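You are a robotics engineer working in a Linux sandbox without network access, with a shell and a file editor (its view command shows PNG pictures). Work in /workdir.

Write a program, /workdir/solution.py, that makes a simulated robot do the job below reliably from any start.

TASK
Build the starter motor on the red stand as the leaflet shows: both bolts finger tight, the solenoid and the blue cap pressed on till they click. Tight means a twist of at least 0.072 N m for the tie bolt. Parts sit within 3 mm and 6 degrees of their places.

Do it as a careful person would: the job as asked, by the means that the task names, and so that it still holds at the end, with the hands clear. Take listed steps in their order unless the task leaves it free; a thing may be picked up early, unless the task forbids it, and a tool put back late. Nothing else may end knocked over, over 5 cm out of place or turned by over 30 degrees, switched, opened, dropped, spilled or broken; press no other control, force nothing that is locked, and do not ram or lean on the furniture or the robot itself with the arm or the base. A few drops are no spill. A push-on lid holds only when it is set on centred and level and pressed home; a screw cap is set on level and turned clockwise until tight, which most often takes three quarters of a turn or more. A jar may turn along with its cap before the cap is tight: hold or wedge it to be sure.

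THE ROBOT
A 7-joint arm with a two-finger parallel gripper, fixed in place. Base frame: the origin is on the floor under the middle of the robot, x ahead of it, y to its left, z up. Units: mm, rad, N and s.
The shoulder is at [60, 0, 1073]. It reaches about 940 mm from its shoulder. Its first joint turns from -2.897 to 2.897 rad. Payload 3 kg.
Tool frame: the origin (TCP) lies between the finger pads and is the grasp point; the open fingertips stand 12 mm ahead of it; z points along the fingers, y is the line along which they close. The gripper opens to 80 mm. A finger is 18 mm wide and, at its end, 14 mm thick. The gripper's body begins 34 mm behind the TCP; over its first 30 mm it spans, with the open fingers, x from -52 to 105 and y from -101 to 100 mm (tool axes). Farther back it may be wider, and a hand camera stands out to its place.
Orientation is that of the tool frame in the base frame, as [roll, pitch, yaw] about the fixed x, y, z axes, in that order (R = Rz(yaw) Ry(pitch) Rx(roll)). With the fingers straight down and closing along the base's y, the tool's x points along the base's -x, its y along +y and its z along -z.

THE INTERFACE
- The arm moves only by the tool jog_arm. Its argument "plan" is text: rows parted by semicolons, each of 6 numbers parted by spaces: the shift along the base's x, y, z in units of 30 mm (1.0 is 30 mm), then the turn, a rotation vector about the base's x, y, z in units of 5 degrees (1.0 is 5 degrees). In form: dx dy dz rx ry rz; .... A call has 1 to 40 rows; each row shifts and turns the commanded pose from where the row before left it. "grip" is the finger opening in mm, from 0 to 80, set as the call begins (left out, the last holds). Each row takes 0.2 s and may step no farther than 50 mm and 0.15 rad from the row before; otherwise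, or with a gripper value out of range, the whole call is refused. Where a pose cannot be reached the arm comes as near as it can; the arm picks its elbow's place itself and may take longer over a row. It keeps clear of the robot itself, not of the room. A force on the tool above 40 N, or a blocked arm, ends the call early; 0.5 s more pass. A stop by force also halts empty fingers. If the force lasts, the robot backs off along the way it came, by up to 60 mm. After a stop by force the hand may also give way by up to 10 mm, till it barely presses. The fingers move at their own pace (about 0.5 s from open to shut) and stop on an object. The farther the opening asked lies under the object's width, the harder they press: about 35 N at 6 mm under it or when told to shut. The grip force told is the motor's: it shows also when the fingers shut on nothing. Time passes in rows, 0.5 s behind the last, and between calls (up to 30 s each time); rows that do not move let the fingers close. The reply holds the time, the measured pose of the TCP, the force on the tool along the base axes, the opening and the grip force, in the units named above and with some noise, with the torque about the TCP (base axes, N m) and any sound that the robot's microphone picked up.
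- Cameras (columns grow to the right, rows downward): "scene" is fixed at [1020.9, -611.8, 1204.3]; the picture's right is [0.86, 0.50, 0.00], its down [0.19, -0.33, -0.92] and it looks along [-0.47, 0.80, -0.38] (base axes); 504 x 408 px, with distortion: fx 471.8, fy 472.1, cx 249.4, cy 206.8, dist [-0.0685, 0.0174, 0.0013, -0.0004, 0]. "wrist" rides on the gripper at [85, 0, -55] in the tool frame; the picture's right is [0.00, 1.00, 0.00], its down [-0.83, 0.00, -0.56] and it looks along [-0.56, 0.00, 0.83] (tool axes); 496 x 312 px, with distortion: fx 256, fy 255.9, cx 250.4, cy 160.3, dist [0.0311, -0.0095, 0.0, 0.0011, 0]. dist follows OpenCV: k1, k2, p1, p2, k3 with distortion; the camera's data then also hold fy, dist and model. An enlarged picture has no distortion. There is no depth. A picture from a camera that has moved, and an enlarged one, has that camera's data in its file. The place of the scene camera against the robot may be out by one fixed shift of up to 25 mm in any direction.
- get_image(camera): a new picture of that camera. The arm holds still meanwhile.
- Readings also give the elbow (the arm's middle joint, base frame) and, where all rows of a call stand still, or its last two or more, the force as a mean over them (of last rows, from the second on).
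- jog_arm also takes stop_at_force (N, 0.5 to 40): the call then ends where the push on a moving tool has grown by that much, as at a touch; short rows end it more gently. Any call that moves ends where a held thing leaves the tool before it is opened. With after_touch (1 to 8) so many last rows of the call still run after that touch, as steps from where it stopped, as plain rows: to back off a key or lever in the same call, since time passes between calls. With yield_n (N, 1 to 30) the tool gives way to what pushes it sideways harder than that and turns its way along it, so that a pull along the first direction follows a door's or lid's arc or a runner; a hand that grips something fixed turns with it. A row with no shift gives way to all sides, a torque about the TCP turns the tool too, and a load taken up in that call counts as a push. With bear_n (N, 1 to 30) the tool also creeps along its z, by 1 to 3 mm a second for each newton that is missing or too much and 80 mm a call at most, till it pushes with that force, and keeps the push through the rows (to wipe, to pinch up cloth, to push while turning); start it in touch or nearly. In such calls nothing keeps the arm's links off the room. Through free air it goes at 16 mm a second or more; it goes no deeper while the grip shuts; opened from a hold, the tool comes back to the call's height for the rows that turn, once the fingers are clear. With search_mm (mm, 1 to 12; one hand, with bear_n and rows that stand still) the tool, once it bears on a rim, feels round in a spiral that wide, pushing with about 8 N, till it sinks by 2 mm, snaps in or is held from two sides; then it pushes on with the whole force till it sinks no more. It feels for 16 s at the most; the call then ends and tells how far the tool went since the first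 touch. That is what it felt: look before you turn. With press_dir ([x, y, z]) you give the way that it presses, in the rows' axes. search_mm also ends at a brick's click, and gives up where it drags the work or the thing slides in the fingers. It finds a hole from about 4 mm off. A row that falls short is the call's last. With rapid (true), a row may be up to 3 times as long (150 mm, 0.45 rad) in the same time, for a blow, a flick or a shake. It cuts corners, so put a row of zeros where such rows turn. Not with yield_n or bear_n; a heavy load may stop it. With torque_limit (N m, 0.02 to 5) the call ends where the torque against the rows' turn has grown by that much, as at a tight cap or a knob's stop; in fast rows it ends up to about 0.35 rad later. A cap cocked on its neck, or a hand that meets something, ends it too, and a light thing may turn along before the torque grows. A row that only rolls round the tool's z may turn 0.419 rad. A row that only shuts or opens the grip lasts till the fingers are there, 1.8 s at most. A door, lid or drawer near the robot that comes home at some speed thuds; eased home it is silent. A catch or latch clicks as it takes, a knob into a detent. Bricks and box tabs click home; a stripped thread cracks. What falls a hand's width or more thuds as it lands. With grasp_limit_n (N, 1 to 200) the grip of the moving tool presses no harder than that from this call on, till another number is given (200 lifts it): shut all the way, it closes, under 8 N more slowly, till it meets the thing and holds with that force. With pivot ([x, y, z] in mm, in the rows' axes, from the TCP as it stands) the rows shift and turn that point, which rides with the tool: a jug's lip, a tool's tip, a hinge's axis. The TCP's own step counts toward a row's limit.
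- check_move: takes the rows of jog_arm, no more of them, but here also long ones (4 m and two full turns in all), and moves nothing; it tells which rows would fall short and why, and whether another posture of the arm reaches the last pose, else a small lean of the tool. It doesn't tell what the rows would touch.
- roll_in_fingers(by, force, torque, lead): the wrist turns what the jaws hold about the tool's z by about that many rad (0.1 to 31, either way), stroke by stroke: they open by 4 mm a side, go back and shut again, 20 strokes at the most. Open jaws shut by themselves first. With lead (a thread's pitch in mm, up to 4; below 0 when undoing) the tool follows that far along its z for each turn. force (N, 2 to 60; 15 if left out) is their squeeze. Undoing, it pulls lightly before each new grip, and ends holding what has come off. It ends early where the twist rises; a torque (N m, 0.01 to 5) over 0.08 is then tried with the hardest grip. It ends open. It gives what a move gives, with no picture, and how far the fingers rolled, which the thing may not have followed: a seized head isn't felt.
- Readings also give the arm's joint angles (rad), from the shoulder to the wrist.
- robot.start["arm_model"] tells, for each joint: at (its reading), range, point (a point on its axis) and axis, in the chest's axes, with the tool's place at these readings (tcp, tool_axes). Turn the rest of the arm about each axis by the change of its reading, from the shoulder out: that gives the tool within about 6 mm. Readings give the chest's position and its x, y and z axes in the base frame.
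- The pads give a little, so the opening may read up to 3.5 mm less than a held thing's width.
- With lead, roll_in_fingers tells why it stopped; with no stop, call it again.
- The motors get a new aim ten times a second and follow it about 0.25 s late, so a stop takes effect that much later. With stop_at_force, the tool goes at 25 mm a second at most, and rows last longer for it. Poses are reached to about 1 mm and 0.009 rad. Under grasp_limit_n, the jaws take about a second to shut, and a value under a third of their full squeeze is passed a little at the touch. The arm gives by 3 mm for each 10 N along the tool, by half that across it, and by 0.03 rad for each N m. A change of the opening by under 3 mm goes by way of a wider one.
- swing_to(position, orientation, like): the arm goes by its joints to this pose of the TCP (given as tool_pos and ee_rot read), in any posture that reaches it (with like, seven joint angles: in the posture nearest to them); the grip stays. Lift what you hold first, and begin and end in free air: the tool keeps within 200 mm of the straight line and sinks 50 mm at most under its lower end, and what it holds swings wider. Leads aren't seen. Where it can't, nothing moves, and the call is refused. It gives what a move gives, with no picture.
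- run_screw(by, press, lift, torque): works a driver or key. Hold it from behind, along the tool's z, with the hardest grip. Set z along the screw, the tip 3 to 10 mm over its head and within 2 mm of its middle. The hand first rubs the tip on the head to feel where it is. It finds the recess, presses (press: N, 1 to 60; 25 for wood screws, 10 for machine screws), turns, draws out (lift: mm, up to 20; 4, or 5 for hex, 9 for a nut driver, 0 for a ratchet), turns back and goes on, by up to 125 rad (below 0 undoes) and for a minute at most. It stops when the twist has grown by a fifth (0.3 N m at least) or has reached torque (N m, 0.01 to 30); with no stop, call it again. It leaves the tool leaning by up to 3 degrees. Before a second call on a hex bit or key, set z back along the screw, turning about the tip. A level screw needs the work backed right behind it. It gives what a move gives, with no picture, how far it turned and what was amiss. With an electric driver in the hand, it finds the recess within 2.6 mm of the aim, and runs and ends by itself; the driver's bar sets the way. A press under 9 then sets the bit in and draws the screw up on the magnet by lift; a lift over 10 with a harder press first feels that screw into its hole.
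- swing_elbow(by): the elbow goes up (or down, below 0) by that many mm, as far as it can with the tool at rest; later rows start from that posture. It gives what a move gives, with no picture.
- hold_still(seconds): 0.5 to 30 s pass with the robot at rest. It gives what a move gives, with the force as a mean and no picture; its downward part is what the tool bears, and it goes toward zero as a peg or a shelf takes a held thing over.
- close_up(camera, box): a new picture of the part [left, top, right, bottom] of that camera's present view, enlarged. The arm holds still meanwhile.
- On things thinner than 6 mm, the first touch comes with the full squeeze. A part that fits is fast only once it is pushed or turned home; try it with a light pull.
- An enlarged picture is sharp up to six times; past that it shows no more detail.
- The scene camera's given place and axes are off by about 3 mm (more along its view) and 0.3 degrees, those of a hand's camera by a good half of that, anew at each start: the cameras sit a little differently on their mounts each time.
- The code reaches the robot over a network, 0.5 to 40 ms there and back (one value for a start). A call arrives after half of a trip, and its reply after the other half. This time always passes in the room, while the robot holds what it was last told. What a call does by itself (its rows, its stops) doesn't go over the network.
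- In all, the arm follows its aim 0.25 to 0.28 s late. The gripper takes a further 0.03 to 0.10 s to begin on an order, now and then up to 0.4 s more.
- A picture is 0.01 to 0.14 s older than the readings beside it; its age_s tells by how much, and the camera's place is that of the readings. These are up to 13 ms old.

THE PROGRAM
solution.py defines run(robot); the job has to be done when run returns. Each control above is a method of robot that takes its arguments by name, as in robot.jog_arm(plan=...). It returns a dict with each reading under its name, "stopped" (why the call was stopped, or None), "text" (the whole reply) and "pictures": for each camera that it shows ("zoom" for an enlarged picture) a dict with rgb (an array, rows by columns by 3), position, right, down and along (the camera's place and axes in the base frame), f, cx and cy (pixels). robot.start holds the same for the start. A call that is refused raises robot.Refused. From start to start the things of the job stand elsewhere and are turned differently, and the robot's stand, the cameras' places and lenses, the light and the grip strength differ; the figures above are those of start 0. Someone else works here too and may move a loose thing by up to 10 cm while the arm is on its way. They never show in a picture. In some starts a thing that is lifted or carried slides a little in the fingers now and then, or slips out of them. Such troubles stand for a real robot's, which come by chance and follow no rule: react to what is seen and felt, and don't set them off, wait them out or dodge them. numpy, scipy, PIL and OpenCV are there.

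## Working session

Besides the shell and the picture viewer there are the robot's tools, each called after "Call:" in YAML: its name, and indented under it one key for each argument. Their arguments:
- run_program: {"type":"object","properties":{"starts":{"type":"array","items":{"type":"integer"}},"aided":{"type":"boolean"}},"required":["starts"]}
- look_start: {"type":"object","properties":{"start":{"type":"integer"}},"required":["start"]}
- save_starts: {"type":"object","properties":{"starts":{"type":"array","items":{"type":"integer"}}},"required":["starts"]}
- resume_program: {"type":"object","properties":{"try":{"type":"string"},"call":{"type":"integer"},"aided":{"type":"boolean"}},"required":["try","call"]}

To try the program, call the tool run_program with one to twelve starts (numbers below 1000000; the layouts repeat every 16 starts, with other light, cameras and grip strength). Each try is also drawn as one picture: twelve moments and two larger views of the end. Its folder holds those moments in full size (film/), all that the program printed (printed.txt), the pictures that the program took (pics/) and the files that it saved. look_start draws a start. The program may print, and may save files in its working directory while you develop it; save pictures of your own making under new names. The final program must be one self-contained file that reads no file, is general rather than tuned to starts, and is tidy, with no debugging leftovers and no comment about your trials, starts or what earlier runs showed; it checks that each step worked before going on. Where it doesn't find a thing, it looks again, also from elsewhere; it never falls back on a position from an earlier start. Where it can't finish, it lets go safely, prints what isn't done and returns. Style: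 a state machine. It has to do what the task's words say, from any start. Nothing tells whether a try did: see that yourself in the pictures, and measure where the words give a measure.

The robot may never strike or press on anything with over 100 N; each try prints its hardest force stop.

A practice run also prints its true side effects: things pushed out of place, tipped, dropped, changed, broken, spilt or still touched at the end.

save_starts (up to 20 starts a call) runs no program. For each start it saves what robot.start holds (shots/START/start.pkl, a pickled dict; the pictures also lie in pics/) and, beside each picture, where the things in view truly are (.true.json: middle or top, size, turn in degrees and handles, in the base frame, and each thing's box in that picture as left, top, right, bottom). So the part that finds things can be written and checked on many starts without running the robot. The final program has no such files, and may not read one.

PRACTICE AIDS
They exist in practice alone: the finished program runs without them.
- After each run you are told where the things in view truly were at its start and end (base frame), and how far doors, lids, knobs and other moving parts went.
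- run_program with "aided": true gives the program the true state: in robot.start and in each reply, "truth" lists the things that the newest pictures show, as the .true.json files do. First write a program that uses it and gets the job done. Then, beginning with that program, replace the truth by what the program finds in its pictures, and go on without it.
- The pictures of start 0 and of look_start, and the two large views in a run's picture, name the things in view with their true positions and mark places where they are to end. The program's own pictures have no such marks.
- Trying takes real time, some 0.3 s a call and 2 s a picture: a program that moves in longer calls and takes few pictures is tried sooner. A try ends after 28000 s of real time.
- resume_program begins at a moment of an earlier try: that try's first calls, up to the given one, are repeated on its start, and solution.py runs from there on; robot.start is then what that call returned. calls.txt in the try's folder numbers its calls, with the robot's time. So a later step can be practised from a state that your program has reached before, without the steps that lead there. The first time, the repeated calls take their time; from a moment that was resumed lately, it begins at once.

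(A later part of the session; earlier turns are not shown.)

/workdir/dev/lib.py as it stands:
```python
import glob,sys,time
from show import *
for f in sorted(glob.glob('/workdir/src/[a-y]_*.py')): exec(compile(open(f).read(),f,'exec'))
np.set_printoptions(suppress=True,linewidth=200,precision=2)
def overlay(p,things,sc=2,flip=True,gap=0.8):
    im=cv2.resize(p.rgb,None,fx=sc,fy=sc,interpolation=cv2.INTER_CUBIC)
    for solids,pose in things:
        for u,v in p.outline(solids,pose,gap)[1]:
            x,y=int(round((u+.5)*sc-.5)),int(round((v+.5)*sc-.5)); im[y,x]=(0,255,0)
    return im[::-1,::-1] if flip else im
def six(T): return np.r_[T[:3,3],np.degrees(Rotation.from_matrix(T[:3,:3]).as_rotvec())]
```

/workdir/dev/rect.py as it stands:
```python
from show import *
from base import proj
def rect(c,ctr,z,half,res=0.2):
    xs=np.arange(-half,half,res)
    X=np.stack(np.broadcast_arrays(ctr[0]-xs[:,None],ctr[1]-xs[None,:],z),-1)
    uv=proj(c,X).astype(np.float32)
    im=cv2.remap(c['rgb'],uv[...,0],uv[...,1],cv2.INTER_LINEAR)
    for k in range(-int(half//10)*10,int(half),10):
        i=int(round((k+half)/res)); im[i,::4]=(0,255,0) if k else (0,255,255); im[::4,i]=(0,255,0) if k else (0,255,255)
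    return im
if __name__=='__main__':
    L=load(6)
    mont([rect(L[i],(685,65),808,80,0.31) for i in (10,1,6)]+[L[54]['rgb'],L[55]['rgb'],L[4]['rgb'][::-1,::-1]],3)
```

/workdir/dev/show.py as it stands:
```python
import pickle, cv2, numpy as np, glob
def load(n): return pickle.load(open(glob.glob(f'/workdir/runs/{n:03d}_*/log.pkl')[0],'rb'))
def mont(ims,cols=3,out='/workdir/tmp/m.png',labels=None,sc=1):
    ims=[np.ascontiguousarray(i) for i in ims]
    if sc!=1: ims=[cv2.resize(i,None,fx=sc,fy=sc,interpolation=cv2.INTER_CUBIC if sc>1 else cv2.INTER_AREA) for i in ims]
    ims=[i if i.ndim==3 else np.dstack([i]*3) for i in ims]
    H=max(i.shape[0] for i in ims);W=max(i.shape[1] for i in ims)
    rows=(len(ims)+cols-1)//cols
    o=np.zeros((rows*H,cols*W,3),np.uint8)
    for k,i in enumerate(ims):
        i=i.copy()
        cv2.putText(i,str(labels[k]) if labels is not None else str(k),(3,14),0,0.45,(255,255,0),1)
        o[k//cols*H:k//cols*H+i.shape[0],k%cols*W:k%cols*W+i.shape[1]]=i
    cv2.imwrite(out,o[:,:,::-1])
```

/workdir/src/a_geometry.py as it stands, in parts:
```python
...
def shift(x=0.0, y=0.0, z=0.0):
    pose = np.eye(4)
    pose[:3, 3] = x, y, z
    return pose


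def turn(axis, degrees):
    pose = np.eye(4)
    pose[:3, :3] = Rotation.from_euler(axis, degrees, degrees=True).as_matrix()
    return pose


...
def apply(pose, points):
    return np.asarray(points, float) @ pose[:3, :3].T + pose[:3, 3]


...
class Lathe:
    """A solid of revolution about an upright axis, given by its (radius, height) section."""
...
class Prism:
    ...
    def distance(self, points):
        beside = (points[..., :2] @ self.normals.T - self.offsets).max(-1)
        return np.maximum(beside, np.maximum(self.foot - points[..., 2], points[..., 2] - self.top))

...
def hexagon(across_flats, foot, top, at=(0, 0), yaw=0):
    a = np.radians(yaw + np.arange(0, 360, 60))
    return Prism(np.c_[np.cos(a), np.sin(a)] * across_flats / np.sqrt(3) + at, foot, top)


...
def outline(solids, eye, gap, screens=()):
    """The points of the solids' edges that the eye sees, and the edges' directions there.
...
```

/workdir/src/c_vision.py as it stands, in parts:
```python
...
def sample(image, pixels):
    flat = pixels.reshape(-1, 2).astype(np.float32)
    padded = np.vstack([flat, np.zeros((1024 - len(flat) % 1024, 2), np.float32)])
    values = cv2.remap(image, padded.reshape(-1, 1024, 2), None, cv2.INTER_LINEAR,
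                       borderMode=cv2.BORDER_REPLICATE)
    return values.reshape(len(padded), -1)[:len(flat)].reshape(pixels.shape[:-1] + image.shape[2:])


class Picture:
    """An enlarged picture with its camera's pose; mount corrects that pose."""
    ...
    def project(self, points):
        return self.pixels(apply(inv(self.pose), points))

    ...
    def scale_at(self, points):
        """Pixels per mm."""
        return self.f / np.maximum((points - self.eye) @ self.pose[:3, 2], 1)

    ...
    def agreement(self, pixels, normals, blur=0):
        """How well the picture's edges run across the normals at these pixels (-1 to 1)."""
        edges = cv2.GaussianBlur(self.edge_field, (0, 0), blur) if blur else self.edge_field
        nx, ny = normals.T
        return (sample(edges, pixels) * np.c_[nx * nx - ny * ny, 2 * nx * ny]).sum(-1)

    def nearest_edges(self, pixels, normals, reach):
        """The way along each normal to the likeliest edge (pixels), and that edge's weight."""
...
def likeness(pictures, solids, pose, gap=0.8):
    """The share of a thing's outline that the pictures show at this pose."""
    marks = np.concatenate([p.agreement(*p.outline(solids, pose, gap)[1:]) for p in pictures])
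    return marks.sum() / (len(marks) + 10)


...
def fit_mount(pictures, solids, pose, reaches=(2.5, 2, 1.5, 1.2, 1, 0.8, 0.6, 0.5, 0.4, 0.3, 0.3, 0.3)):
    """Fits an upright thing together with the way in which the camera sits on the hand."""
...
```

View /workdir/tmp/m.png

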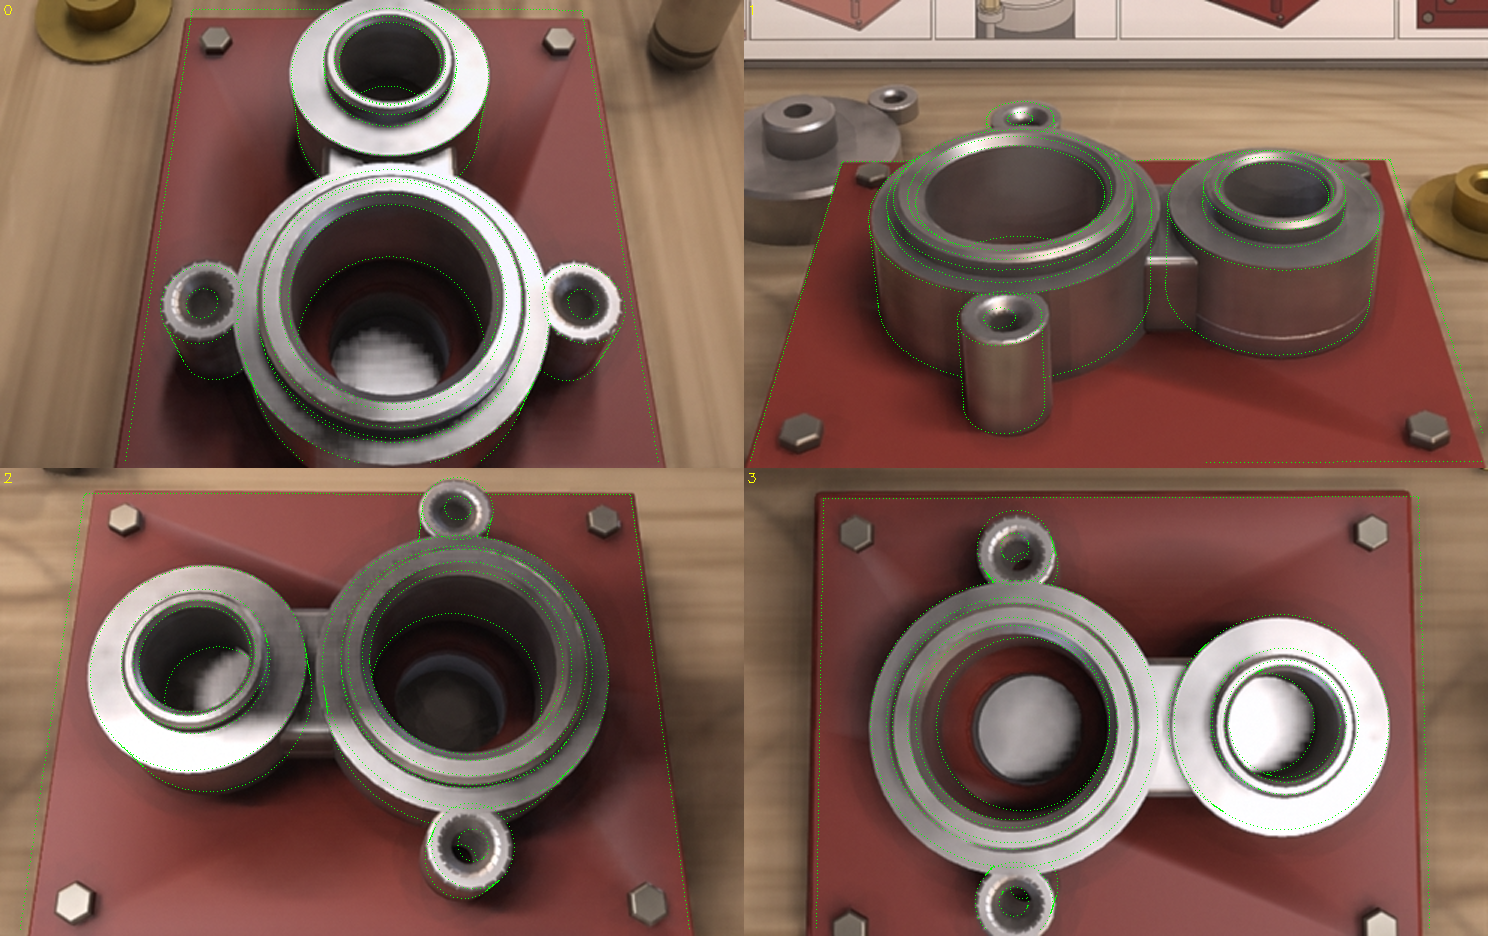

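```bash
cd /workdir/dev; cat >> lib.py <<'E'
def refine_shape(P,solids,poses,reach=0.6,skip=(),tie=True):
    """returns new solids with each lathe vertex refitted"""
    if not isinstance(poses,list): poses=[poses]*len(P)
    O=[p.outline(solids,T,0.5) for p,T in zip(P,poses)]
    M=[]
    for p,T,(pts,px,n) in zip(P,poses,O):
        if len(pts)<5: continue
        sc=p.scale_at(apply(T,pts)).mean(); re=max(reach*sc,1.2)
        off,w=p.nearest_edges(px,n,re); w=w/(1+(off/(0.7*re))**2)**2
        J=np.stack([((p.project(apply(T,pts+e*0.01))-px)*n).sum(1)/0.01 for e in np.eye(3)],1)
        M.append(np.c_[pts,J,off,w,p.agreement(px,n)])
    M=np.vstack(M); out=[]; info=[]
    for si,s in enumerate(solids):
        if si in skip: out.append(s); continue
        if isinstance(s,Prism):
            txt=''
            for nn,o in zip(s.normals,s.offsets):
                m=(abs(M[:,:2]@nn-o)<1e-3)&(abs(s.distance(M[:,:3]))<1e-3)&(abs(M[:,2]-s.top)<1e-3)
                A=np.c_[M[m,3:5]@nn,M[m,5]];w=M[m,7]
                d=np.linalg.solve(A.T@(A*w[:,None])+np.eye(2)*20,A.T@(w*M[m,6])); txt+=f' n{nn} {o+d[0]:.2f} z{s.top+d[1]:.2f} ({M[m,8].mean() if m.any() else 0:.1f})'
            info.append(txt); out.append(s); continue
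        rel=M[:,:2]-s.at; r=norm(rel,axis=1); Jr=(M[:,3:5]*rel).sum(1)/np.maximum(r,1e-6)
        n=len(s.section); A=np.eye(2*n+2)*30; b=np.zeros(2*n+2); q=[]
        for i,(ri,zi) in enumerate(s.section):
            j=(i+1)%n; rj,zj=s.section[j]
            m=(abs(r-ri)<1e-3)&(abs(M[:,2]-zi)<1e-3); q.append((M[m,8].mean() if m.any() else 0,m.sum()))
            if ri==rj: m|=(abs(r-ri)<1e-3)&(M[:,2]>min(zi,zj)+1e-3)&(M[:,2]<max(zi,zj)-1e-3)
            B=np.zeros((m.sum(),2*n+2)); B[:,2*i]=Jr[m]; B[:,2*i+1]=M[m,5]
            if s.at.any(): B[:,-2:]=M[m,3:5]
            A+=B.T@(B*M[m,7:8]); b+=B.T@(M[m,7]*M[m,6])
            for k in (0,1):
                if s.section[i,k]==s.section[j,k]:
                    v=np.zeros(2*n+2); v[2*i+k]=1; v[2*j+k]=-1; A+=1e10*np.outer(v,v)
        d=np.linalg.solve(A,b); sec=np.round(s.section+d[:-2].reshape(-1,2)+1e-4,2); sec[s.section[:,0]==0,0]=0
        for i in range(n):
            for k in (0,1):
                if s.section[i,k]==s.section[i-1,k]: sec[i,k]=sec[i-1,k]
        out.append(Lathe(*sec,at=np.round(s.at+d[-2:],2)))
        info.append(' '.join(f'({a:g},{b_:g})'+(f'[{qq[0]:.1f}]' if qq[1] else '') for (a,b_),qq in zip(sec,q))+f' at {out[-1].at}')
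    return out,info
def section_map(P,T,rmax,z0,z1,at=(0,0),res=0.1,solids=None):
    r=np.arange(0,rmax,res); z=np.arange(z1,z0,-res); acc=0
    for p in P:
        for a in np.radians(np.arange(0,360,6)):
            X=np.stack(np.broadcast_arrays(at[0]+r*np.cos(a),at[1]+r*np.sin(a),z[:,None]),-1)
            px=p.project(apply(T,X)); t=p.project(apply(T,X+0.1*np.array([-np.sin(a),np.cos(a),0])))-px
            t/=norm(t,axis=2)[...,None]; e=sample(p.edge_field,px)
            acc=acc-(e[...,0]*(t[...,0]**2-t[...,1]**2)+e[...,1]*2*t[...,0]*t[...,1])
    return (np.clip(acc/acc.max(),0,1)**2*255).astype(np.uint8)
E
cat > cal.py <<'E'
from lib import *
L=load(6)
P=[Picture(p) for p in L if p['tag']=='housing']
H=[Lathe((20,0),(30,0),(30,22),(26.5,22),(26.5,25),(25,26.5),(21.5,26.5),(20,25)),
   Lathe((11.5,3),(22,3),(22,22),(14.5,22),(14.5,26),(13.8,26.8),(12.5,26.8),(11.5,25.5),at=(56,0))]+[Lathe((3.3,0),(8,0),(8,22),(5.5,22),(3.3,20),at=(0,s*37)) for s in(-1,1)]+[box(-48,91,-54,54,-6,0)]
T=shift(680.5,85.5,789)@turn('z',-90)
for re in (1,0.8,0.6,0.5,0.4,0.4,0.3,0.3):
    T,M=fit_mount(P,H,T,(re,re))
    H,info=refine_shape(P,H,T,re)
    print(six(T),six(M),likeness(P,H,T))
print('\n'.join(info))
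pickle.dump((T,M),open('cal6.pkl','wb'))
E
time python3 cal.py
```

```text
[680.49  85.41 789.06   0.    -0.   -89.91] [-0.2  -0.03 -0.01 -0.06  0.03 -0.07] 0.6083356227782223
[680.49  85.32 789.09   0.    -0.   -89.87] [-0.52  0.22 -0.01 -0.03  0.09 -0.08] 0.6639571308779197
[680.51  85.29 789.24   0.    -0.   -89.87] [-0.82  0.46 -0.18 -0.01  0.14 -0.06] 0.68478764140088
[680.54  85.27 789.45   0.    -0.   -89.88] [-1.05  0.59 -0.48 -0.02  0.19 -0.04] 0.6969000241761996
[680.56  85.26 789.62   0.    -0.   -89.89] [-1.21  0.65 -0.76 -0.03  0.22 -0.03] 0.7038518665980033
[680.57  85.25 789.78   0.    -0.   -89.89] [-1.3   0.69 -1.   -0.05  0.24 -0.03] 0.7112268981873511
[680.57  85.23 789.91   0.    -0.   -89.89] [-1.34  0.73 -1.23 -0.06  0.24 -0.03] 0.7179630605411187
[680.57  85.21 790.03   0.    -0.   -89.9 ] [-1.35  0.76 -1.44 -0.07  0.25 -0.04] 0.7250519465491738
(19.5,0.45)[0.6] (30.57,0.45)[0.5] (30.57,21.51)[0.7] (26.12,21.51)[0.8] (26.12,25.11)[0.7] (24.95,26.45)[0.7] (21.5,26.45)[0.7] (19.5,24.2)[0.9] at [0. 0.]
(11.36,4.05)[0.7] (22.95,4.05)[0.5] (22.95,21.65)[0.9] (14.81,21.65)[0.8] (14.81,25.22)[0.8] (13.92,26.66)[0.8] (12.49,26.66)[0.9] (11.36,25.32)[0.9] at [56.11 -0.07]
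(3.33,-0.06)[0.5] (8.17,-0.06)[0.2] (8.17,21.68)[0.6] (5.5,21.68)[0.7] (3.33,19.35)[0.7] at [  0.37 -37.  ]
(3.28,0.25)[0.3] (8.18,0.25)[0.4] (8.18,21.47)[0.6] (5.64,21.47)[0.7] (3.28,19.24)[0.6] at [ 0.34 36.8 ]
 n[ 0. -1.] 54.13 z-0.19 (0.4) n[ 1. -0.] 91.12 z-0.44 (0.8) n[0. 1.] 54.16 z-0.40 (0.7) n[-1. -0.] 48.13 z-0.20 (0.7)
real	0m18.125s
user	0m17.928s
sys	0m1.133s
```

```bash
cd /workdir/dev; cat > cal.py <<'E'
from lib import *
L=load(6)
for k in (0.99,1.0,1.01):
    P=[Picture(p) for p in L if p['tag']=='housing']
    T,M=pickle.load(open('cal6.pkl','rb'))
    for p in P: p.pose=p.told@M@shift(0,0,-220*(k-1))
    T=T@shift(0,0,-22*(k-1))
    def La(*s,at=(0,0)): return Lathe(*(np.array(s)*k),at=np.array(at)*k)
    H=[La((19.5,0),(30.5,0),(30.5,21.6),(26.1,21.6),(26.1,25.1),(24.9,26.5),(21.5,26.5),(19.5,24.3)),
       La((11.4,4),(23,4),(23,21.6),(14.8,21.6),(14.8,25.3),(13.9,26.6),(12.5,26.6),(11.4,25.3),at=(56,0))]+[La((3.3,0),(8.1,0),(8.1,21.6),(5.5,21.6),(3.3,19.3),at=(0,s*37)) for s in(-1,1)]+[box(*(k*np.array([-48,91,-54,54,-6.3,-0.3])))]
    for re in (0.6,0.4,0.3,0.3,0.3,0.3):
        T,M=fit_mount(P,H,T,(re,)*3)
        H,info=refine_shape(P,H,T,re)
    print(k,six(T),six(M),likeness(P,H,T))
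    print('\n'.join(info))
    print(np.array([six(inv(T)@fit([p],H,T,[3,3,3,0,0,0],reaches=(0.3,)*4))[:3]@(inv(T)@p.pose)[:3,:3] for p in P]).T)
    pickle.dump((T,M),open(f'cal6_{k}.pkl','wb'))
E
time python3 cal.py
```

```text
0.99 [680.63  84.81 790.84   0.     0.   -89.98] [-1.28  0.11 -0.07 -0.28  0.22  0.01] 0.7208458359290522
(19.13,0.21)[0.7] (30.5,0.21)[0.5] (30.5,21.22)[0.7] (25.66,21.22)[0.7] (25.66,24.83)[0.8] (24.49,26.3)[0.7] (21.22,26.3)[0.7] (19.13,24.15)[0.9] at [0. 0.]
(11.27,3.86)[0.7] (22.77,3.86)[0.5] (22.77,21.31)[0.9] (14.74,21.31)[0.8] (14.74,25.08)[0.8] (13.8,26.24)[0.8] (12.41,26.24)[0.9] (11.27,24.93)[0.9] at [55.39  0.02]
(3.35,-0.19)[0.5] (8.01,-0.19)[0.2] (8.01,21.41)[0.6] (5.43,21.41)[0.7] (3.35,18.98)[0.7] at [  0.14 -36.68]
(3.23,0.06)[0.4] (8.07,0.06)[0.4] (8.07,21.36)[0.6] (5.56,21.36)[0.7] (3.23,19.07)[0.6] at [ 0.13 36.55]
 n[ 0. -1.] 53.61 z-0.32 (0.3) n[ 1. -0.] 90.11 z-0.28 (0.8) n[0. 1.] 53.71 z-0.70 (0.6) n[-1. -0.] 47.87 z-0.82 (0.6)
[[-0.03 -0.07 -0.06 -0.19  0.05 -0.03 -0.03 -0.02  0.09  0.11]
 [ 0.    0.5   0.04  0.08 -0.05 -0.07  0.43  0.01  0.   -0.29]
 [ 0.19 -0.04  0.36 -0.41  0.62 -0.03 -0.75 -0.16 -1.13 -0.27]]
1.0 [680.52  84.97 790.5    0.     0.   -89.95] [-1.3   0.92 -2.58 -0.11  0.23 -0.03] 0.748880666162788
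(19.36,-0.48)[0.7] (30.99,-0.48)[0.5] (30.99,21.45)[0.8] (25.97,21.45)[0.8] (25.97,25.23)[0.8] (24.74,26.53)[0.8] (21.45,26.53)[0.8] (19.36,24.42)[0.9] at [0. 0.]
(11.39,3.99)[0.7] (23.06,3.99)[0.5] (23.06,21.55)[0.9] (14.98,21.55)[0.9] (14.98,25.37)[0.8] (13.98,26.51)[0.8] (12.55,26.51)[0.9] (11.39,25.21)[0.9] at [55.97 -0.01]
(3.37,-0.14)[0.4] (8.21,-0.14)[0.3] (8.21,21.52)[0.6] (5.47,21.52)[0.7] (3.37,19.18)[0.7] at [  0.08 -37.08]
(3.32,0.05)[0.4] (8.24,0.05)[0.5] (8.24,21.36)[0.6] (5.64,21.36)[0.7] (3.32,19.27)[0.7] at [-0.   36.91]
 n[ 0. -1.] 54.11 z-0.31 (0.3) n[ 1. -0.] 91.11 z-0.70 (0.8) n[0. 1.] 54.40 z-0.89 (0.5) n[-1. -0.] 48.49 z-0.93 (0.5)
[[ 0.   -0.04 -0.08 -0.16  0.03 -0.07  0.02 -0.02  0.06  0.2 ]
 [ 0.02  0.06  0.13 -0.   -0.03 -0.01  0.2  -0.03 -0.16 -0.19]
 [-0.1  -0.11  0.2   0.38  0.25 -0.15 -0.11 -0.54  0.02 -0.17]]
1.01 [680.53  85.17 790.64   0.     0.   -89.98] [-1.13  0.91 -4.27 -0.21  0.17  0.01] 0.7593801672842141
(19.53,-0.06)[0.7] (31.24,-0.06)[0.5] (31.24,21.57)[0.8] (26.17,21.57)[0.8] (26.17,25.34)[0.8] (24.93,26.72)[0.8] (21.61,26.72)[0.8] (19.53,24.53)[0.9] at [0. 0.]
(11.46,4.21)[0.7] (23.22,4.21)[0.5] (23.22,21.78)[0.9] (15.09,21.78)[0.9] (15.09,25.6)[0.8] (14.08,26.73)[0.8] (12.63,26.73)[0.9] (11.46,25.43)[0.9] at [56.42 -0.03]
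(3.42,0.03)[0.3] (8.24,0.03)[0.3] (8.24,21.76)[0.6] (5.52,21.76)[0.7] (3.42,19.42)[0.7] at [  0.09 -37.42]
(3.35,0.05)[0.3] (8.29,0.05)[0.5] (8.29,21.54)[0.6] (5.76,21.54)[0.7] (3.35,19.28)[0.7] at [-0.02 37.22]
 n[ 0. -1.] 54.71 z-0.40 (0.5) n[ 1. -0.] 92.02 z-0.70 (0.7) n[0. 1.] 55.01 z-1.05 (0.6) n[-1. -0.] 48.76 z-0.73 (0.7)
[[-0.02 -0.11 -0.11 -0.21  0.05 -0.04  0.04 -0.   -0.01  0.13]
 [ 0.04 -0.27  0.08  0.12 -0.05 -0.02 -0.1  -0.01 -0.05  0.03]
 [-0.11  0.36  0.21  0.08  0.34 -0.26  0.38 -0.38  0.11  0.07]]
real	0m46.159s
user	0m45.562s
sys	0m2.425s
```

```bash
cd /workdir/dev; cat > dims.py <<'E'
from lib import *
L=load(6); L5=load(5)
H=[Lathe((19.4,50),(31,50),(31,72),(26,72),(26,75.8),(24.8,77),(21.5,77),(19.4,74.9)),
   Lathe((11.4,54.4),(23,54.4),(23,72),(15,72),(15,75.9),(14,77),(12.6,77),(11.4,75.7),at=(56,0))]+[Lathe((3.3,50),(8.2,50),(8.2,72),(5.6,72),(3.3,69.7),at=(0,s*37)) for s in(-1,1)]+[box(-48.3,91,-54.2,54.2,44,49.8)]
import os
if not os.path.exists('cal6b.pkl'):
    P=[Picture(p) for p in L+L5 if p['tag']=='housing']
    T,M=fit_mount(P,H,shift(680.5,85,740)@turn('z',-90)); print(six(T),six(M),likeness(P,H,T))
    T,M=fit_mount(P,H,T,(0.3,)*8); print(six(T),six(M),likeness(P,H,T))
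    pickle.dump((T,M),open('cal6b.pkl','wb'))
T,M=pickle.load(open('cal6b.pkl','rb'))
def polar(r,a): return (r*np.cos(np.radians(a)),r*np.sin(np.radians(a)))
S={
'pinion drive':[Lathe((0,16),(18,16),(19,17),(19,34),(17,36),(12,36),(12,60),(8,60),(6.4,58.4),(6.4,30),(0,30))],
'planet carrier':[Lathe((0,0),(5,0),(6,1),(6,48),(21,48),(21,54),(20,55),(0,55))]+[Lathe((0,55),(3,55),(3,64),(2,65),(0,65),at=polar(15,a)) for a in (90,210,330)],
'ring gear':[Lathe((24,0),(30,0),(30,40),(26,40),(26,44),(25,45),(24,45))],
'bearing disc':[Lathe((5.4,0),(23.5,0),(23.5,2),(11,2),(11,13),(7,13),(5.4,11.4))],
'rewound armature':[Lathe((0,30),(21,30),(21,66),(12,75),(12,92),(4,92),(4,108),(3,109),(0,109))],
'field yoke':[Lathe((21.5,0),(30,0),(30,37),(30,43),(30,68),(27.5,68),(26.4,67),(26.4,63),(21.5,63))],
'brush ring':[Lathe((12.5,0),(26,0),(26,3),(12.5,3))]+[box(15,24.5,-5,5,3,16,a) for a in (0,90,180,270)],
'rear bracket':[Lathe((4.4,0),(30,0),(30,17),(29,18),(11,18),(11,28),(10,29),(4.4,29))]+[Lathe((3.4,11),(8,11),(8,18),(5,18),(3.4,16.4),at=(0,s*37)) for s in(-1,1)],
'solenoid core':[Lathe((0,0),(10,0),(11,1),(11,7),(11,10),(11,43),(10,44),(3,44),(3,55),(2,56),(0,56))],
'return spring':[Lathe((4.3,0),(6,0),(6,20.5),(4.3,20.5))],
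'solenoid can':[Lathe((0,0),(22,0),(22,56),(21,57),(21,67),(20,68),(0,68))]+[s for y in (-11,11) for s in (rod(3.5,71,82,(0,y)),hexagon(11,68,71,(0,y),90))],
'planet gear':[Lathe((2.9,0),(8.5,0),(8.5,12),(5,12),(2.9,10))],
'dust cap':[Lathe((0,0),(13.5,0),(13.5,13),(12.5,14),(0,14))],
'tie bolt':[Lathe((0,0),(3,0),(3,136),(6.5,136),(6.5,137.5),(0,137.5)),hexagon(10,137.5,146)],
}
tr={}
for p in L+L5:
    for t in p['truth']:
        if t['name']=='planet gear' and t['centre'][1]!=71: continue
        tr[t['name']]=t
ims=[]
for name in (sys.argv[1:] or S):
    s=S[name]
    P=[Picture(p,M) for p in L5+L if p['tag']==name]
    if name=='tie bolt': P=P[2:4]+P[6:]
    t=tr[name]; X=shift(*t['centre'][:2],t['foot_top_z'][0])@turn('z',t['yaw'])
    if name in('tie bolt','rewound armature'):
        for p in P: p.screens=[([box(600,800,200,400,740,792)],np.eye(4))]
    fr=[2,2,0,0,0,0.01] if name not in('tie bolt','rewound armature') else [3,3,0,.03,.03,0.01]
    for re in (1,0.8,0.6,0.5,0.4,0.4,0.3,0.3):
        X=fit(P,s,X,fr,reaches=(re,re))
        s,info=refine_shape(P,s,X,re)
    print(name,six(X),t['yaw'],round(likeness(P,s,X),2)); print('   '+'\n   '.join(info[:3]))
    ims.append(overlay(P[0 if name!='tie bolt' else 2],[(s,X)],1.25)[:,115:505])
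mont(ims,4)
E
time python3 dims.py
```

```text
[680.51  84.96 740.03   0.     0.   -89.93] [-1.41  0.83 -2.74 -0.14  0.27 -0.03] 0.7461180014046948
[680.5   84.96 740.06   0.     0.   -89.92] [-1.46  0.82 -2.81 -0.15  0.28 -0.03] 0.7456835192764724
pinion drive [506.78 253.04 740.    -0.    -0.    87.  ] 87.0 0.62
   (0,15.86) (17.64,15.86)[-0.0] (18.8,18.06)[0.4] (18.8,35.69)[0.7] (17.34,37.31)[0.5] (11.98,37.31)[0.5] (11.98,59.82)[0.8] (7.75,59.82)[0.7] (6.43,58.2)[0.7] (6.43,30.05)[-0.2] (0,30.05) at [0. 0.]
planet carrier [625.27 257.04 740.     0.    -0.    17.24] 17.0 0.64
   (0,-0.43) (5.3,-0.43)[0.6] (6.06,1.06)[0.5] (6.06,46.08) (20.82,46.08)[0.6] (20.82,53.46)[0.7] (20.17,53.99)[0.8] (0,53.99) at [0. 0.]
   (0,54.77) (2.98,54.77)[0.4] (2.98,63.65)[0.5] (1.9,64.77)[0.5] (0,64.77) at [ 0.19 14.42]
   (0,55.24) (2.99,55.24)[0.5] (2.99,63.84)[0.6] (1.92,64.82)[0.5] (0,64.82) at [-12.23  -7.36]
ring gear [ 815.13 -188.8   740.      0.     -0.    -11.  ] -11.0 0.7
   (23.8,0.09)[0.3] (30.01,0.09)[0.6] (30.01,39.64)[0.7] (25.82,39.64)[0.7] (25.82,43.22)[0.7] (24.92,44.88)[0.6] (23.8,44.88)[0.8] at [0. 0.]
bearing disc [777.76 -49.69 740.    -0.     0.   155.  ] 155.0 0.72
   (5.61,-0.01)[0.6] (23.26,-0.01)[0.8] (23.26,1.93)[0.7] (10.94,1.93)[0.7] (10.94,12.97)[0.7] (6.83,12.97)[0.7] (5.61,11.42)[0.7] at [0. 0.]
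rewound armature [744.74 370.59 767.     0.45  -0.08 -90.  ] -90.0 0.58
   (0,30.27) (20.89,30.27)[0.4] (20.89,66)[0.7] (11.98,75.09)[0.6] (11.98,91.87)[0.5] (3.99,91.87)[0.3] (3.99,107.93)[0.6] (3.08,109.08)[0.4] (0,109.08) at [0. 0.]
field yoke [ 674.89  -82.89  740.     -0.      0.   -163.  ] -163.0 0.77
   (21.84,-0.46)[0.1] (29.89,-0.46)[0.9] (29.89,39.05)[0.9] (29.89,41.98)[0.3] (29.89,67.64)[0.9] (27.31,67.64)[0.7] (26.32,66.62)[0.8] (26.32,62.82)[0.9] (21.84,62.82)[0.9] at [0. 0.]
brush ring [ 502.85 -114.99  740.     -0.     -0.     73.3 ] 74.0 0.32
   (12.54,0.56)[0.6] (25.82,0.56)[0.9] (25.82,2.87)[0.7] (12.54,2.87)[0.5] at [0. 0.]
    n[ 0. -1.] 5.02 z15.98 (0.0) n[ 1. -0.] 24.42 z15.97 (0.1) n[0. 1.] 4.97 z16.01 (-0.1) n[-1. -0.] -14.99 z16.03 (0.2)
    n[ 1. -0.] 5.00 z15.97 (0.1) n[0. 1.] 24.49 z15.92 (0.1) n[-1.  0.] 5.00 z16.04 (0.0) n[-0. -1.] -15.01 z16.01 (0.2)
rear bracket [ 794.92  160.14  740.     -0.      0.   -130.7 ] -131.0 0.73
   (4.23,0.02) (29.96,0.02)[0.7] (29.96,16.21)[0.7] (28.52,17.94)[0.8] (10.92,17.94)[0.7] (10.92,27.67)[0.7] (10.02,28.89)[0.7] (4.23,28.89)[0.9] at [0. 0.]
   (3.36,11.32)[0.6] (7.8,11.32)[0.6] (7.8,17.67)[0.8] (4.72,17.67)[0.7] (3.36,16.43)[0.7] at [ -0.   -37.01]
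   (3.45,11.24)[0.7] (7.76,11.24)[0.6] (7.76,17.52)[0.7] (4.57,17.52)[0.7] (3.45,16.16)[0.8] at [-0.18 37.01]
solenoid core [ 581.21  -34.24  740.      0.      0.   -176.  ] -176.0 0.69
   (0,0.19) (10.26,0.19)[0.9] (10.94,0.62)[0.7] (10.94,7.51)[0.7] (10.94,10.32)[0.7] (10.94,42.43)[0.7] (9.68,43.91)[0.8] (2.99,43.91)[0.6] (2.99,54.59)[0.6] (1.94,56)[0.6] (0,56) at [0. 0.]
return spring [ 679.24  277.69  792.      0.     -0.   -103.  ] -103.0 0.57
   (4.4,0.61)[0.6] (5.7,0.61)[0.5] (5.7,19.98)[0.4] (4.4,19.98)[0.6] at [0. 0.]
solenoid can [ 543.57 -314.14  740.     -0.     -0.     89.35] 89.0 0.75
   (0,-0.95) (21.8,-0.95)[0.9] (21.8,56.23)[0.9] (20.76,56.62)[0.8] (20.76,65.81)[0.9] (20.46,66.98)[0.6] (0,66.98) at [0. 0.]
   (0,70.43) (3.32,70.43) (3.32,82.06)[0.6] (0,82.06) at [ -0.04 -10.91]
    n[-0.5   0.87] -4.00 z71.19 (0.9) n[-1. -0.] 5.47 z71.12 (0.5) n[-0.5  -0.87] 14.99 z70.99 (0.1) n[ 0.5  -0.87] 15.08 z71.03 (0.3) n[ 1. -0.] 5.58 z70.95 (0.6) n[0.5  0.87] -3.96 z71.11 (0.8)
planet gear [520.97  71.09 740.     0.    -0.    21.  ] 21.0 0.2
   (2.95,0.29)[0.4] (8.75,0.29)[0.3] (8.75,12)[-0.1] (4.64,12)[0.3] (2.95,10.92)[0.5] at [0. 0.]
dust cap [ 621.24 -270.23  740.     -0.      0.   -143.  ] -143.0 0.84
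   (0,-0.18) (13.37,-0.18)[0.9] (13.37,12.65)[0.9] (12.48,14)[0.8] (0,14) at [0. 0.]
tie bolt [745.95 268.3  745.02   0.6    1.21 -90.14] -90.0 0.49
   (0,0) (2.44,0) (2.44,135.78) (5.98,135.78)[0.5] (5.98,137.04)[0.7] (0,137.04) at [0. 0.]
    n[0.87 0.5 ] 4.99 z145.99 (0.5) n[0. 1.] 5.00 z145.96 (0.4) n[-0.87  0.5 ] 4.98 z145.96 (0.3) n[-0.87 -0.5 ] 4.97 z146.01 (0.0) n[-0. -1.] 4.96 z146.02 (0.2) n[ 0.87 -0.5 ] 5.00 z146.03 (0.2)
real	0m26.596s
user	0m25.206s
sys	0m1.457s
```

View /workdir/tmp/m.png

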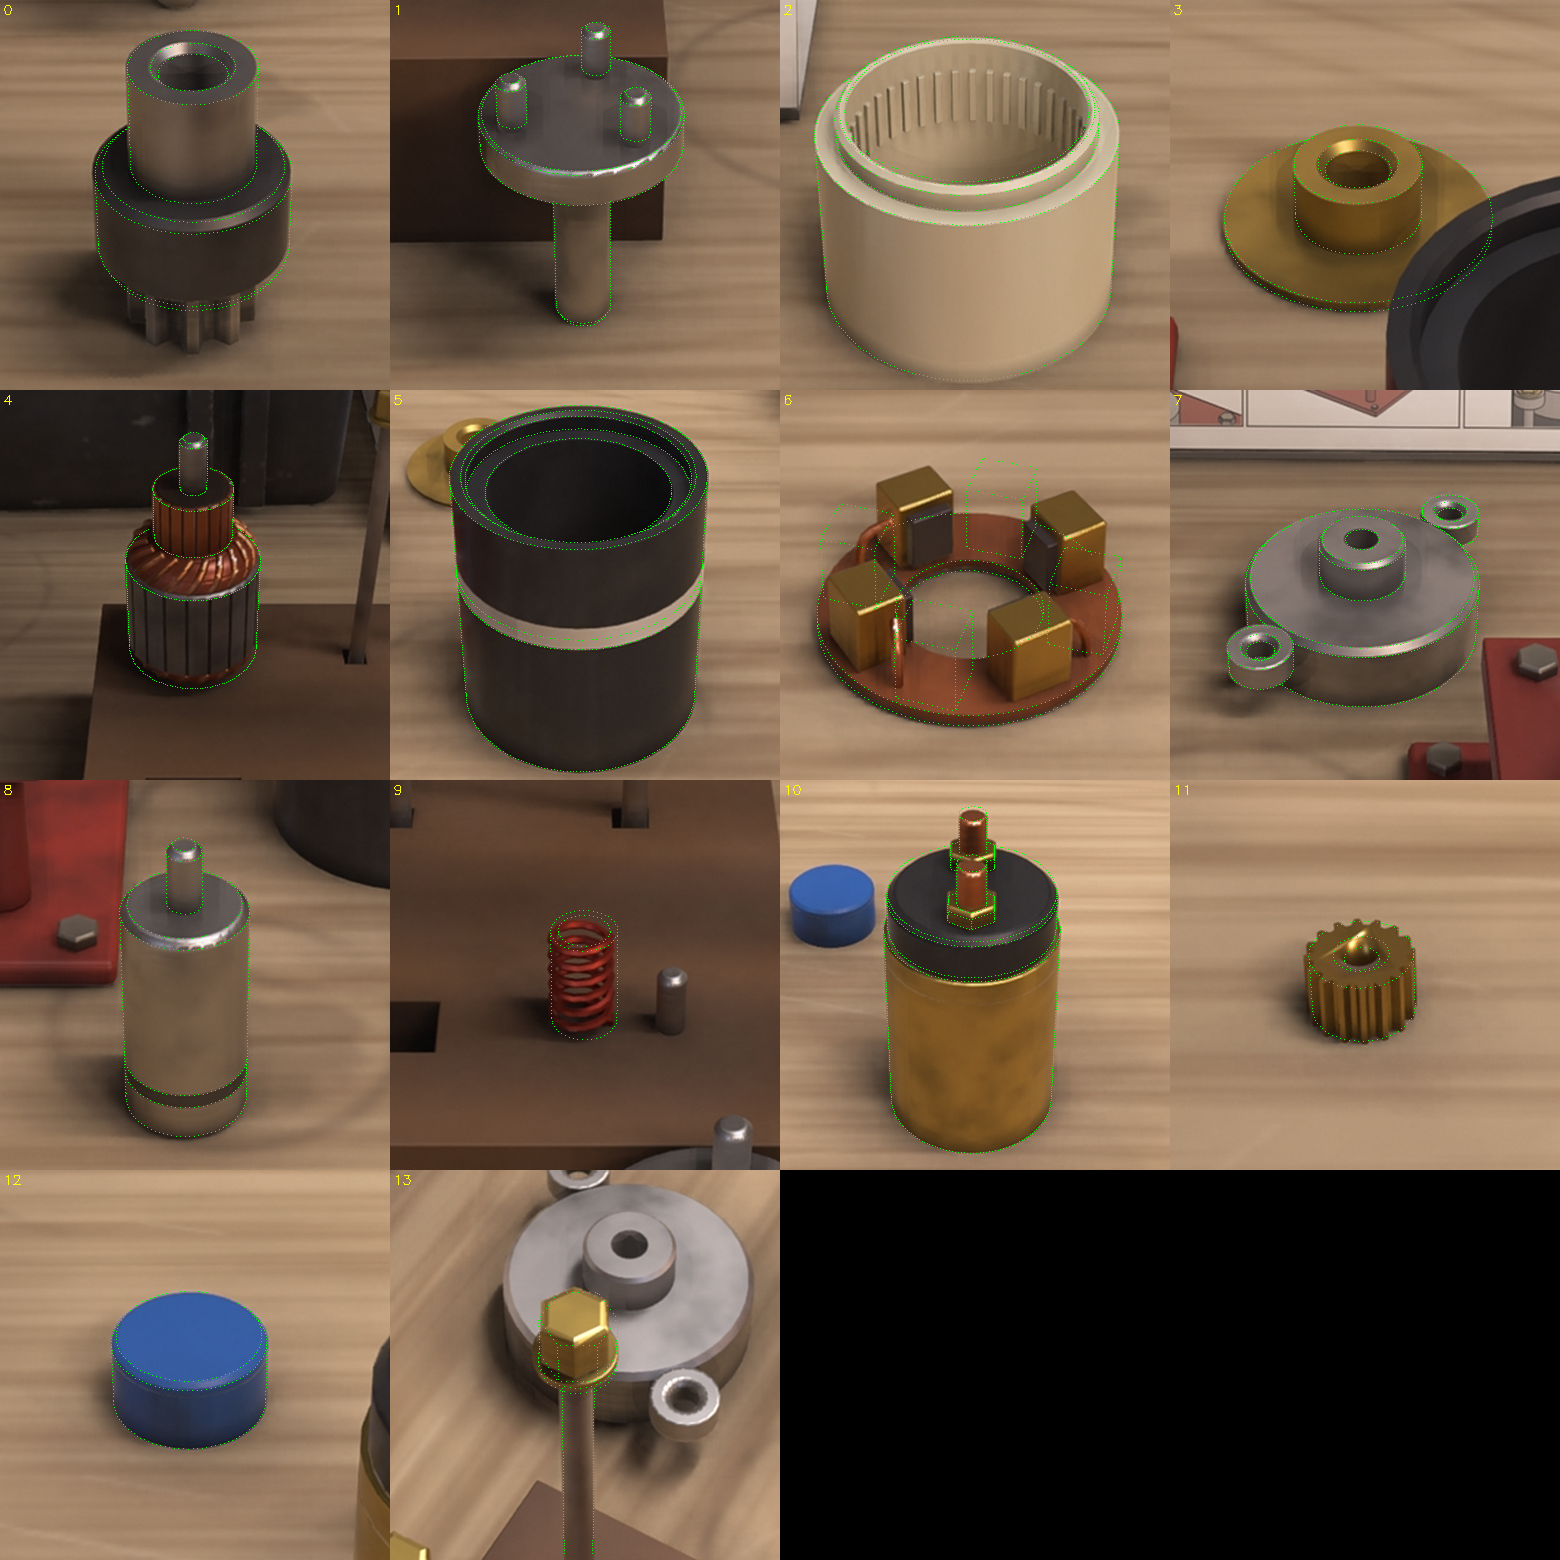

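```bash
cd /workdir/dev; sed -i "s/box(15,24.5,-5,5,3,16,a) for a in (0,90,180,270)/box(14.5,23.5,-5,5,3,16,a) for a in (45,135,225,315)/; s/Lathe((0,0),(3,0),(3,136),(6.5,136),(6.5,137.5),(0,137.5)),hexagon(10,137.5,146)/Lathe((0,0),(2.5,0),(2.5,136),(6.4,136),(6.4,137.3),(0,137.3)),hexagon(10,137,146,yaw=30)/" dims.py; python3 dims.py 'brush ring' 'tie bolt'
python3 - <<'E'
from lib import *
from rect import rect
import json
L5=load(5);L=load(6)
T,M=pickle.load(open('cal6b.pkl','rb'))
p=Picture(L5[28],M)
a=np.linspace(0,2*np.pi,720,endpoint=False); 
g=sample(p.tones,p.project(np.c_[521+8.3*np.cos(a),71.1+8.3*np.sin(a),752+0*a]))[:,2]
F=np.fft.rfft(g); k=np.argmax(abs(F[8:40]))+8; print('teeth',k,np.degrees(-np.angle(F[k]))/k)
xs=np.arange(-12,12,0.06); X=np.stack(np.broadcast_arrays(521+xs[None],71.1-xs[:,None],752),-1)
ims=[sample(p.rgb,p.project(X))]
z=[cv2.imread(f'../runs/003_start7/pics/00{i}_zoom.png')[:,:,::-1] for i in (3,4)]
ims+=[cv2.resize(z[0][70:220,170:330],None,fx=2.7,fy=2.7,interpolation=cv2.INTER_CUBIC),cv2.resize(z[1][105:255,10:170],None,fx=2.7,fy=2.7,interpolation=cv2.INTER_CUBIC),cv2.resize(L[52]['rgb'][::-1,::-1][:230,40:470],None,fx=1.0,fy=1.0)]
mont(ims,4,sc=0.85)
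allp=[]
for s in range(16):
    t=json.load(open(f'../shots/{s}/pics/000_scene.true.json'))['things']
    b=[x for x in t if x['name']=='tie bolt']; c=np.mean([x['centre'] for x in b],0)
    S=shift(c[0],c[1],740)@turn('z',b[0]['yaw'])@shift(205,-65.5,0)
    q={x['name']:apply(inv(S),x['centre'])[:2] for x in t}
    allp+=[apply(inv(S),x['centre'])[:2] for x in t]
    print(s,six(S)[[0,1,5]],q['return spring'].round(),q['rewound armature'].round(),max(norm(np.array(x['centre'][:2])-[60,0]) for x in t).round(),min(norm(np.array(x['centre'][:2])-[60,0]) for x in t).round())
print(np.min(allp,0),np.max(allp,0))
E
```

```text
brush ring [ 502.92 -114.95  740.     -0.      0.     74.41] 74.0 0.67
   (12.57,0.38)[0.7] (25.83,0.38)[0.9] (25.83,2.76)[0.8] (12.57,2.76)[0.7] at [0. 0.]
    n[ 0.71 -0.71] 5.04 z15.94 (0.7) n[0.71 0.71] 23.47 z15.89 (0.7) n[-0.71  0.71] 5.03 z15.97 (0.7) n[-0.71 -0.71] -14.56 z16.05 (0.6)
    n[0.71 0.71] 5.00 z15.91 (0.7) n[-0.71  0.71] 23.52 z16.19 (0.9) n[-0.71 -0.71] 5.06 z16.01 (0.5) n[ 0.71 -0.71] -14.52 z16.10 (0.5)
tie bolt [745.77 268.4  745.02   0.58   1.37 -90.19] -90.0 0.55
   (0,0) (2.43,0) (2.43,136.02) (5.93,136.02)[0.6] (5.93,137.14)[0.7] (0,137.14) at [0. 0.]
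    n[0.5  0.87] 5.07 z146.13 (0.6) n[-0.5   0.87] 5.07 z145.80 (0.6) n[-1. -0.] 4.96 z145.90 (0.5) n[-0.5  -0.87] 4.92 z146.03 (0.1) n[ 0.5  -0.87] 4.96 z146.06 (0.4) n[ 1. -0.] 5.03 z145.93 (0.4)
teeth 17 -8.397488762350644
0 [597.64 293.73 -45.  ] [-220.   10.] [-285.   63.] 870.0 470.0
1 [680.5  85.  -90. ] [-193.   -1.] [-285.   64.] 778.0 457.0
2 [455.64 505.73 -45.  ] [-187.   22.] [-284.   64.] 862.0 555.0
3 [491.64 470.73 -45.  ] [-209.   34.] [-285.   63.] 799.0 497.0
4 [385.14 435.23 -45.  ] [-205.   21.] [-285.   64.] 708.0 361.0
5 [420.64 399.73 -45.  ] [-187.   -2.] [-285.   63.] 824.0 393.0
6 [680.5 -65.  -90. ] [-185.   24.] [-285.   64.] 879.0 518.0
7 [420.64 541.73 -45.  ] [-213.   33.] [-285.   63.] 831.0 531.0
8 [384.64 505.73 -45.  ] [-216.   32.] [-284.   64.] 785.0 475.0
9 [349.64 541.73 -45.  ] [-185.    5.] [-284.   64.] 799.0 378.0
10 [455.64 435.23 -45.  ] [-191.   34.] [-285.   64.] 800.0 417.0
11 [314.64 505.73 -45.  ] [-192.   12.] [-285.   63.] 764.0 370.0
12 [630.5 -64.  -90. ] [-221.   28.] [-284.   64.] 797.0 412.0
13 [420.64 399.73 -45.  ] [-181.    6.] [-285.   63.] 750.0 418.0
14 [629.5  86.  -90. ] [-204.   18.] [-284.   65.] 808.0 408.0
15 [680.5  35.  -90. ] [-217.   34.] [-285.   64.] 808.0 489.0
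[-408.65 -227.24] [526.15 234.5 ]
```

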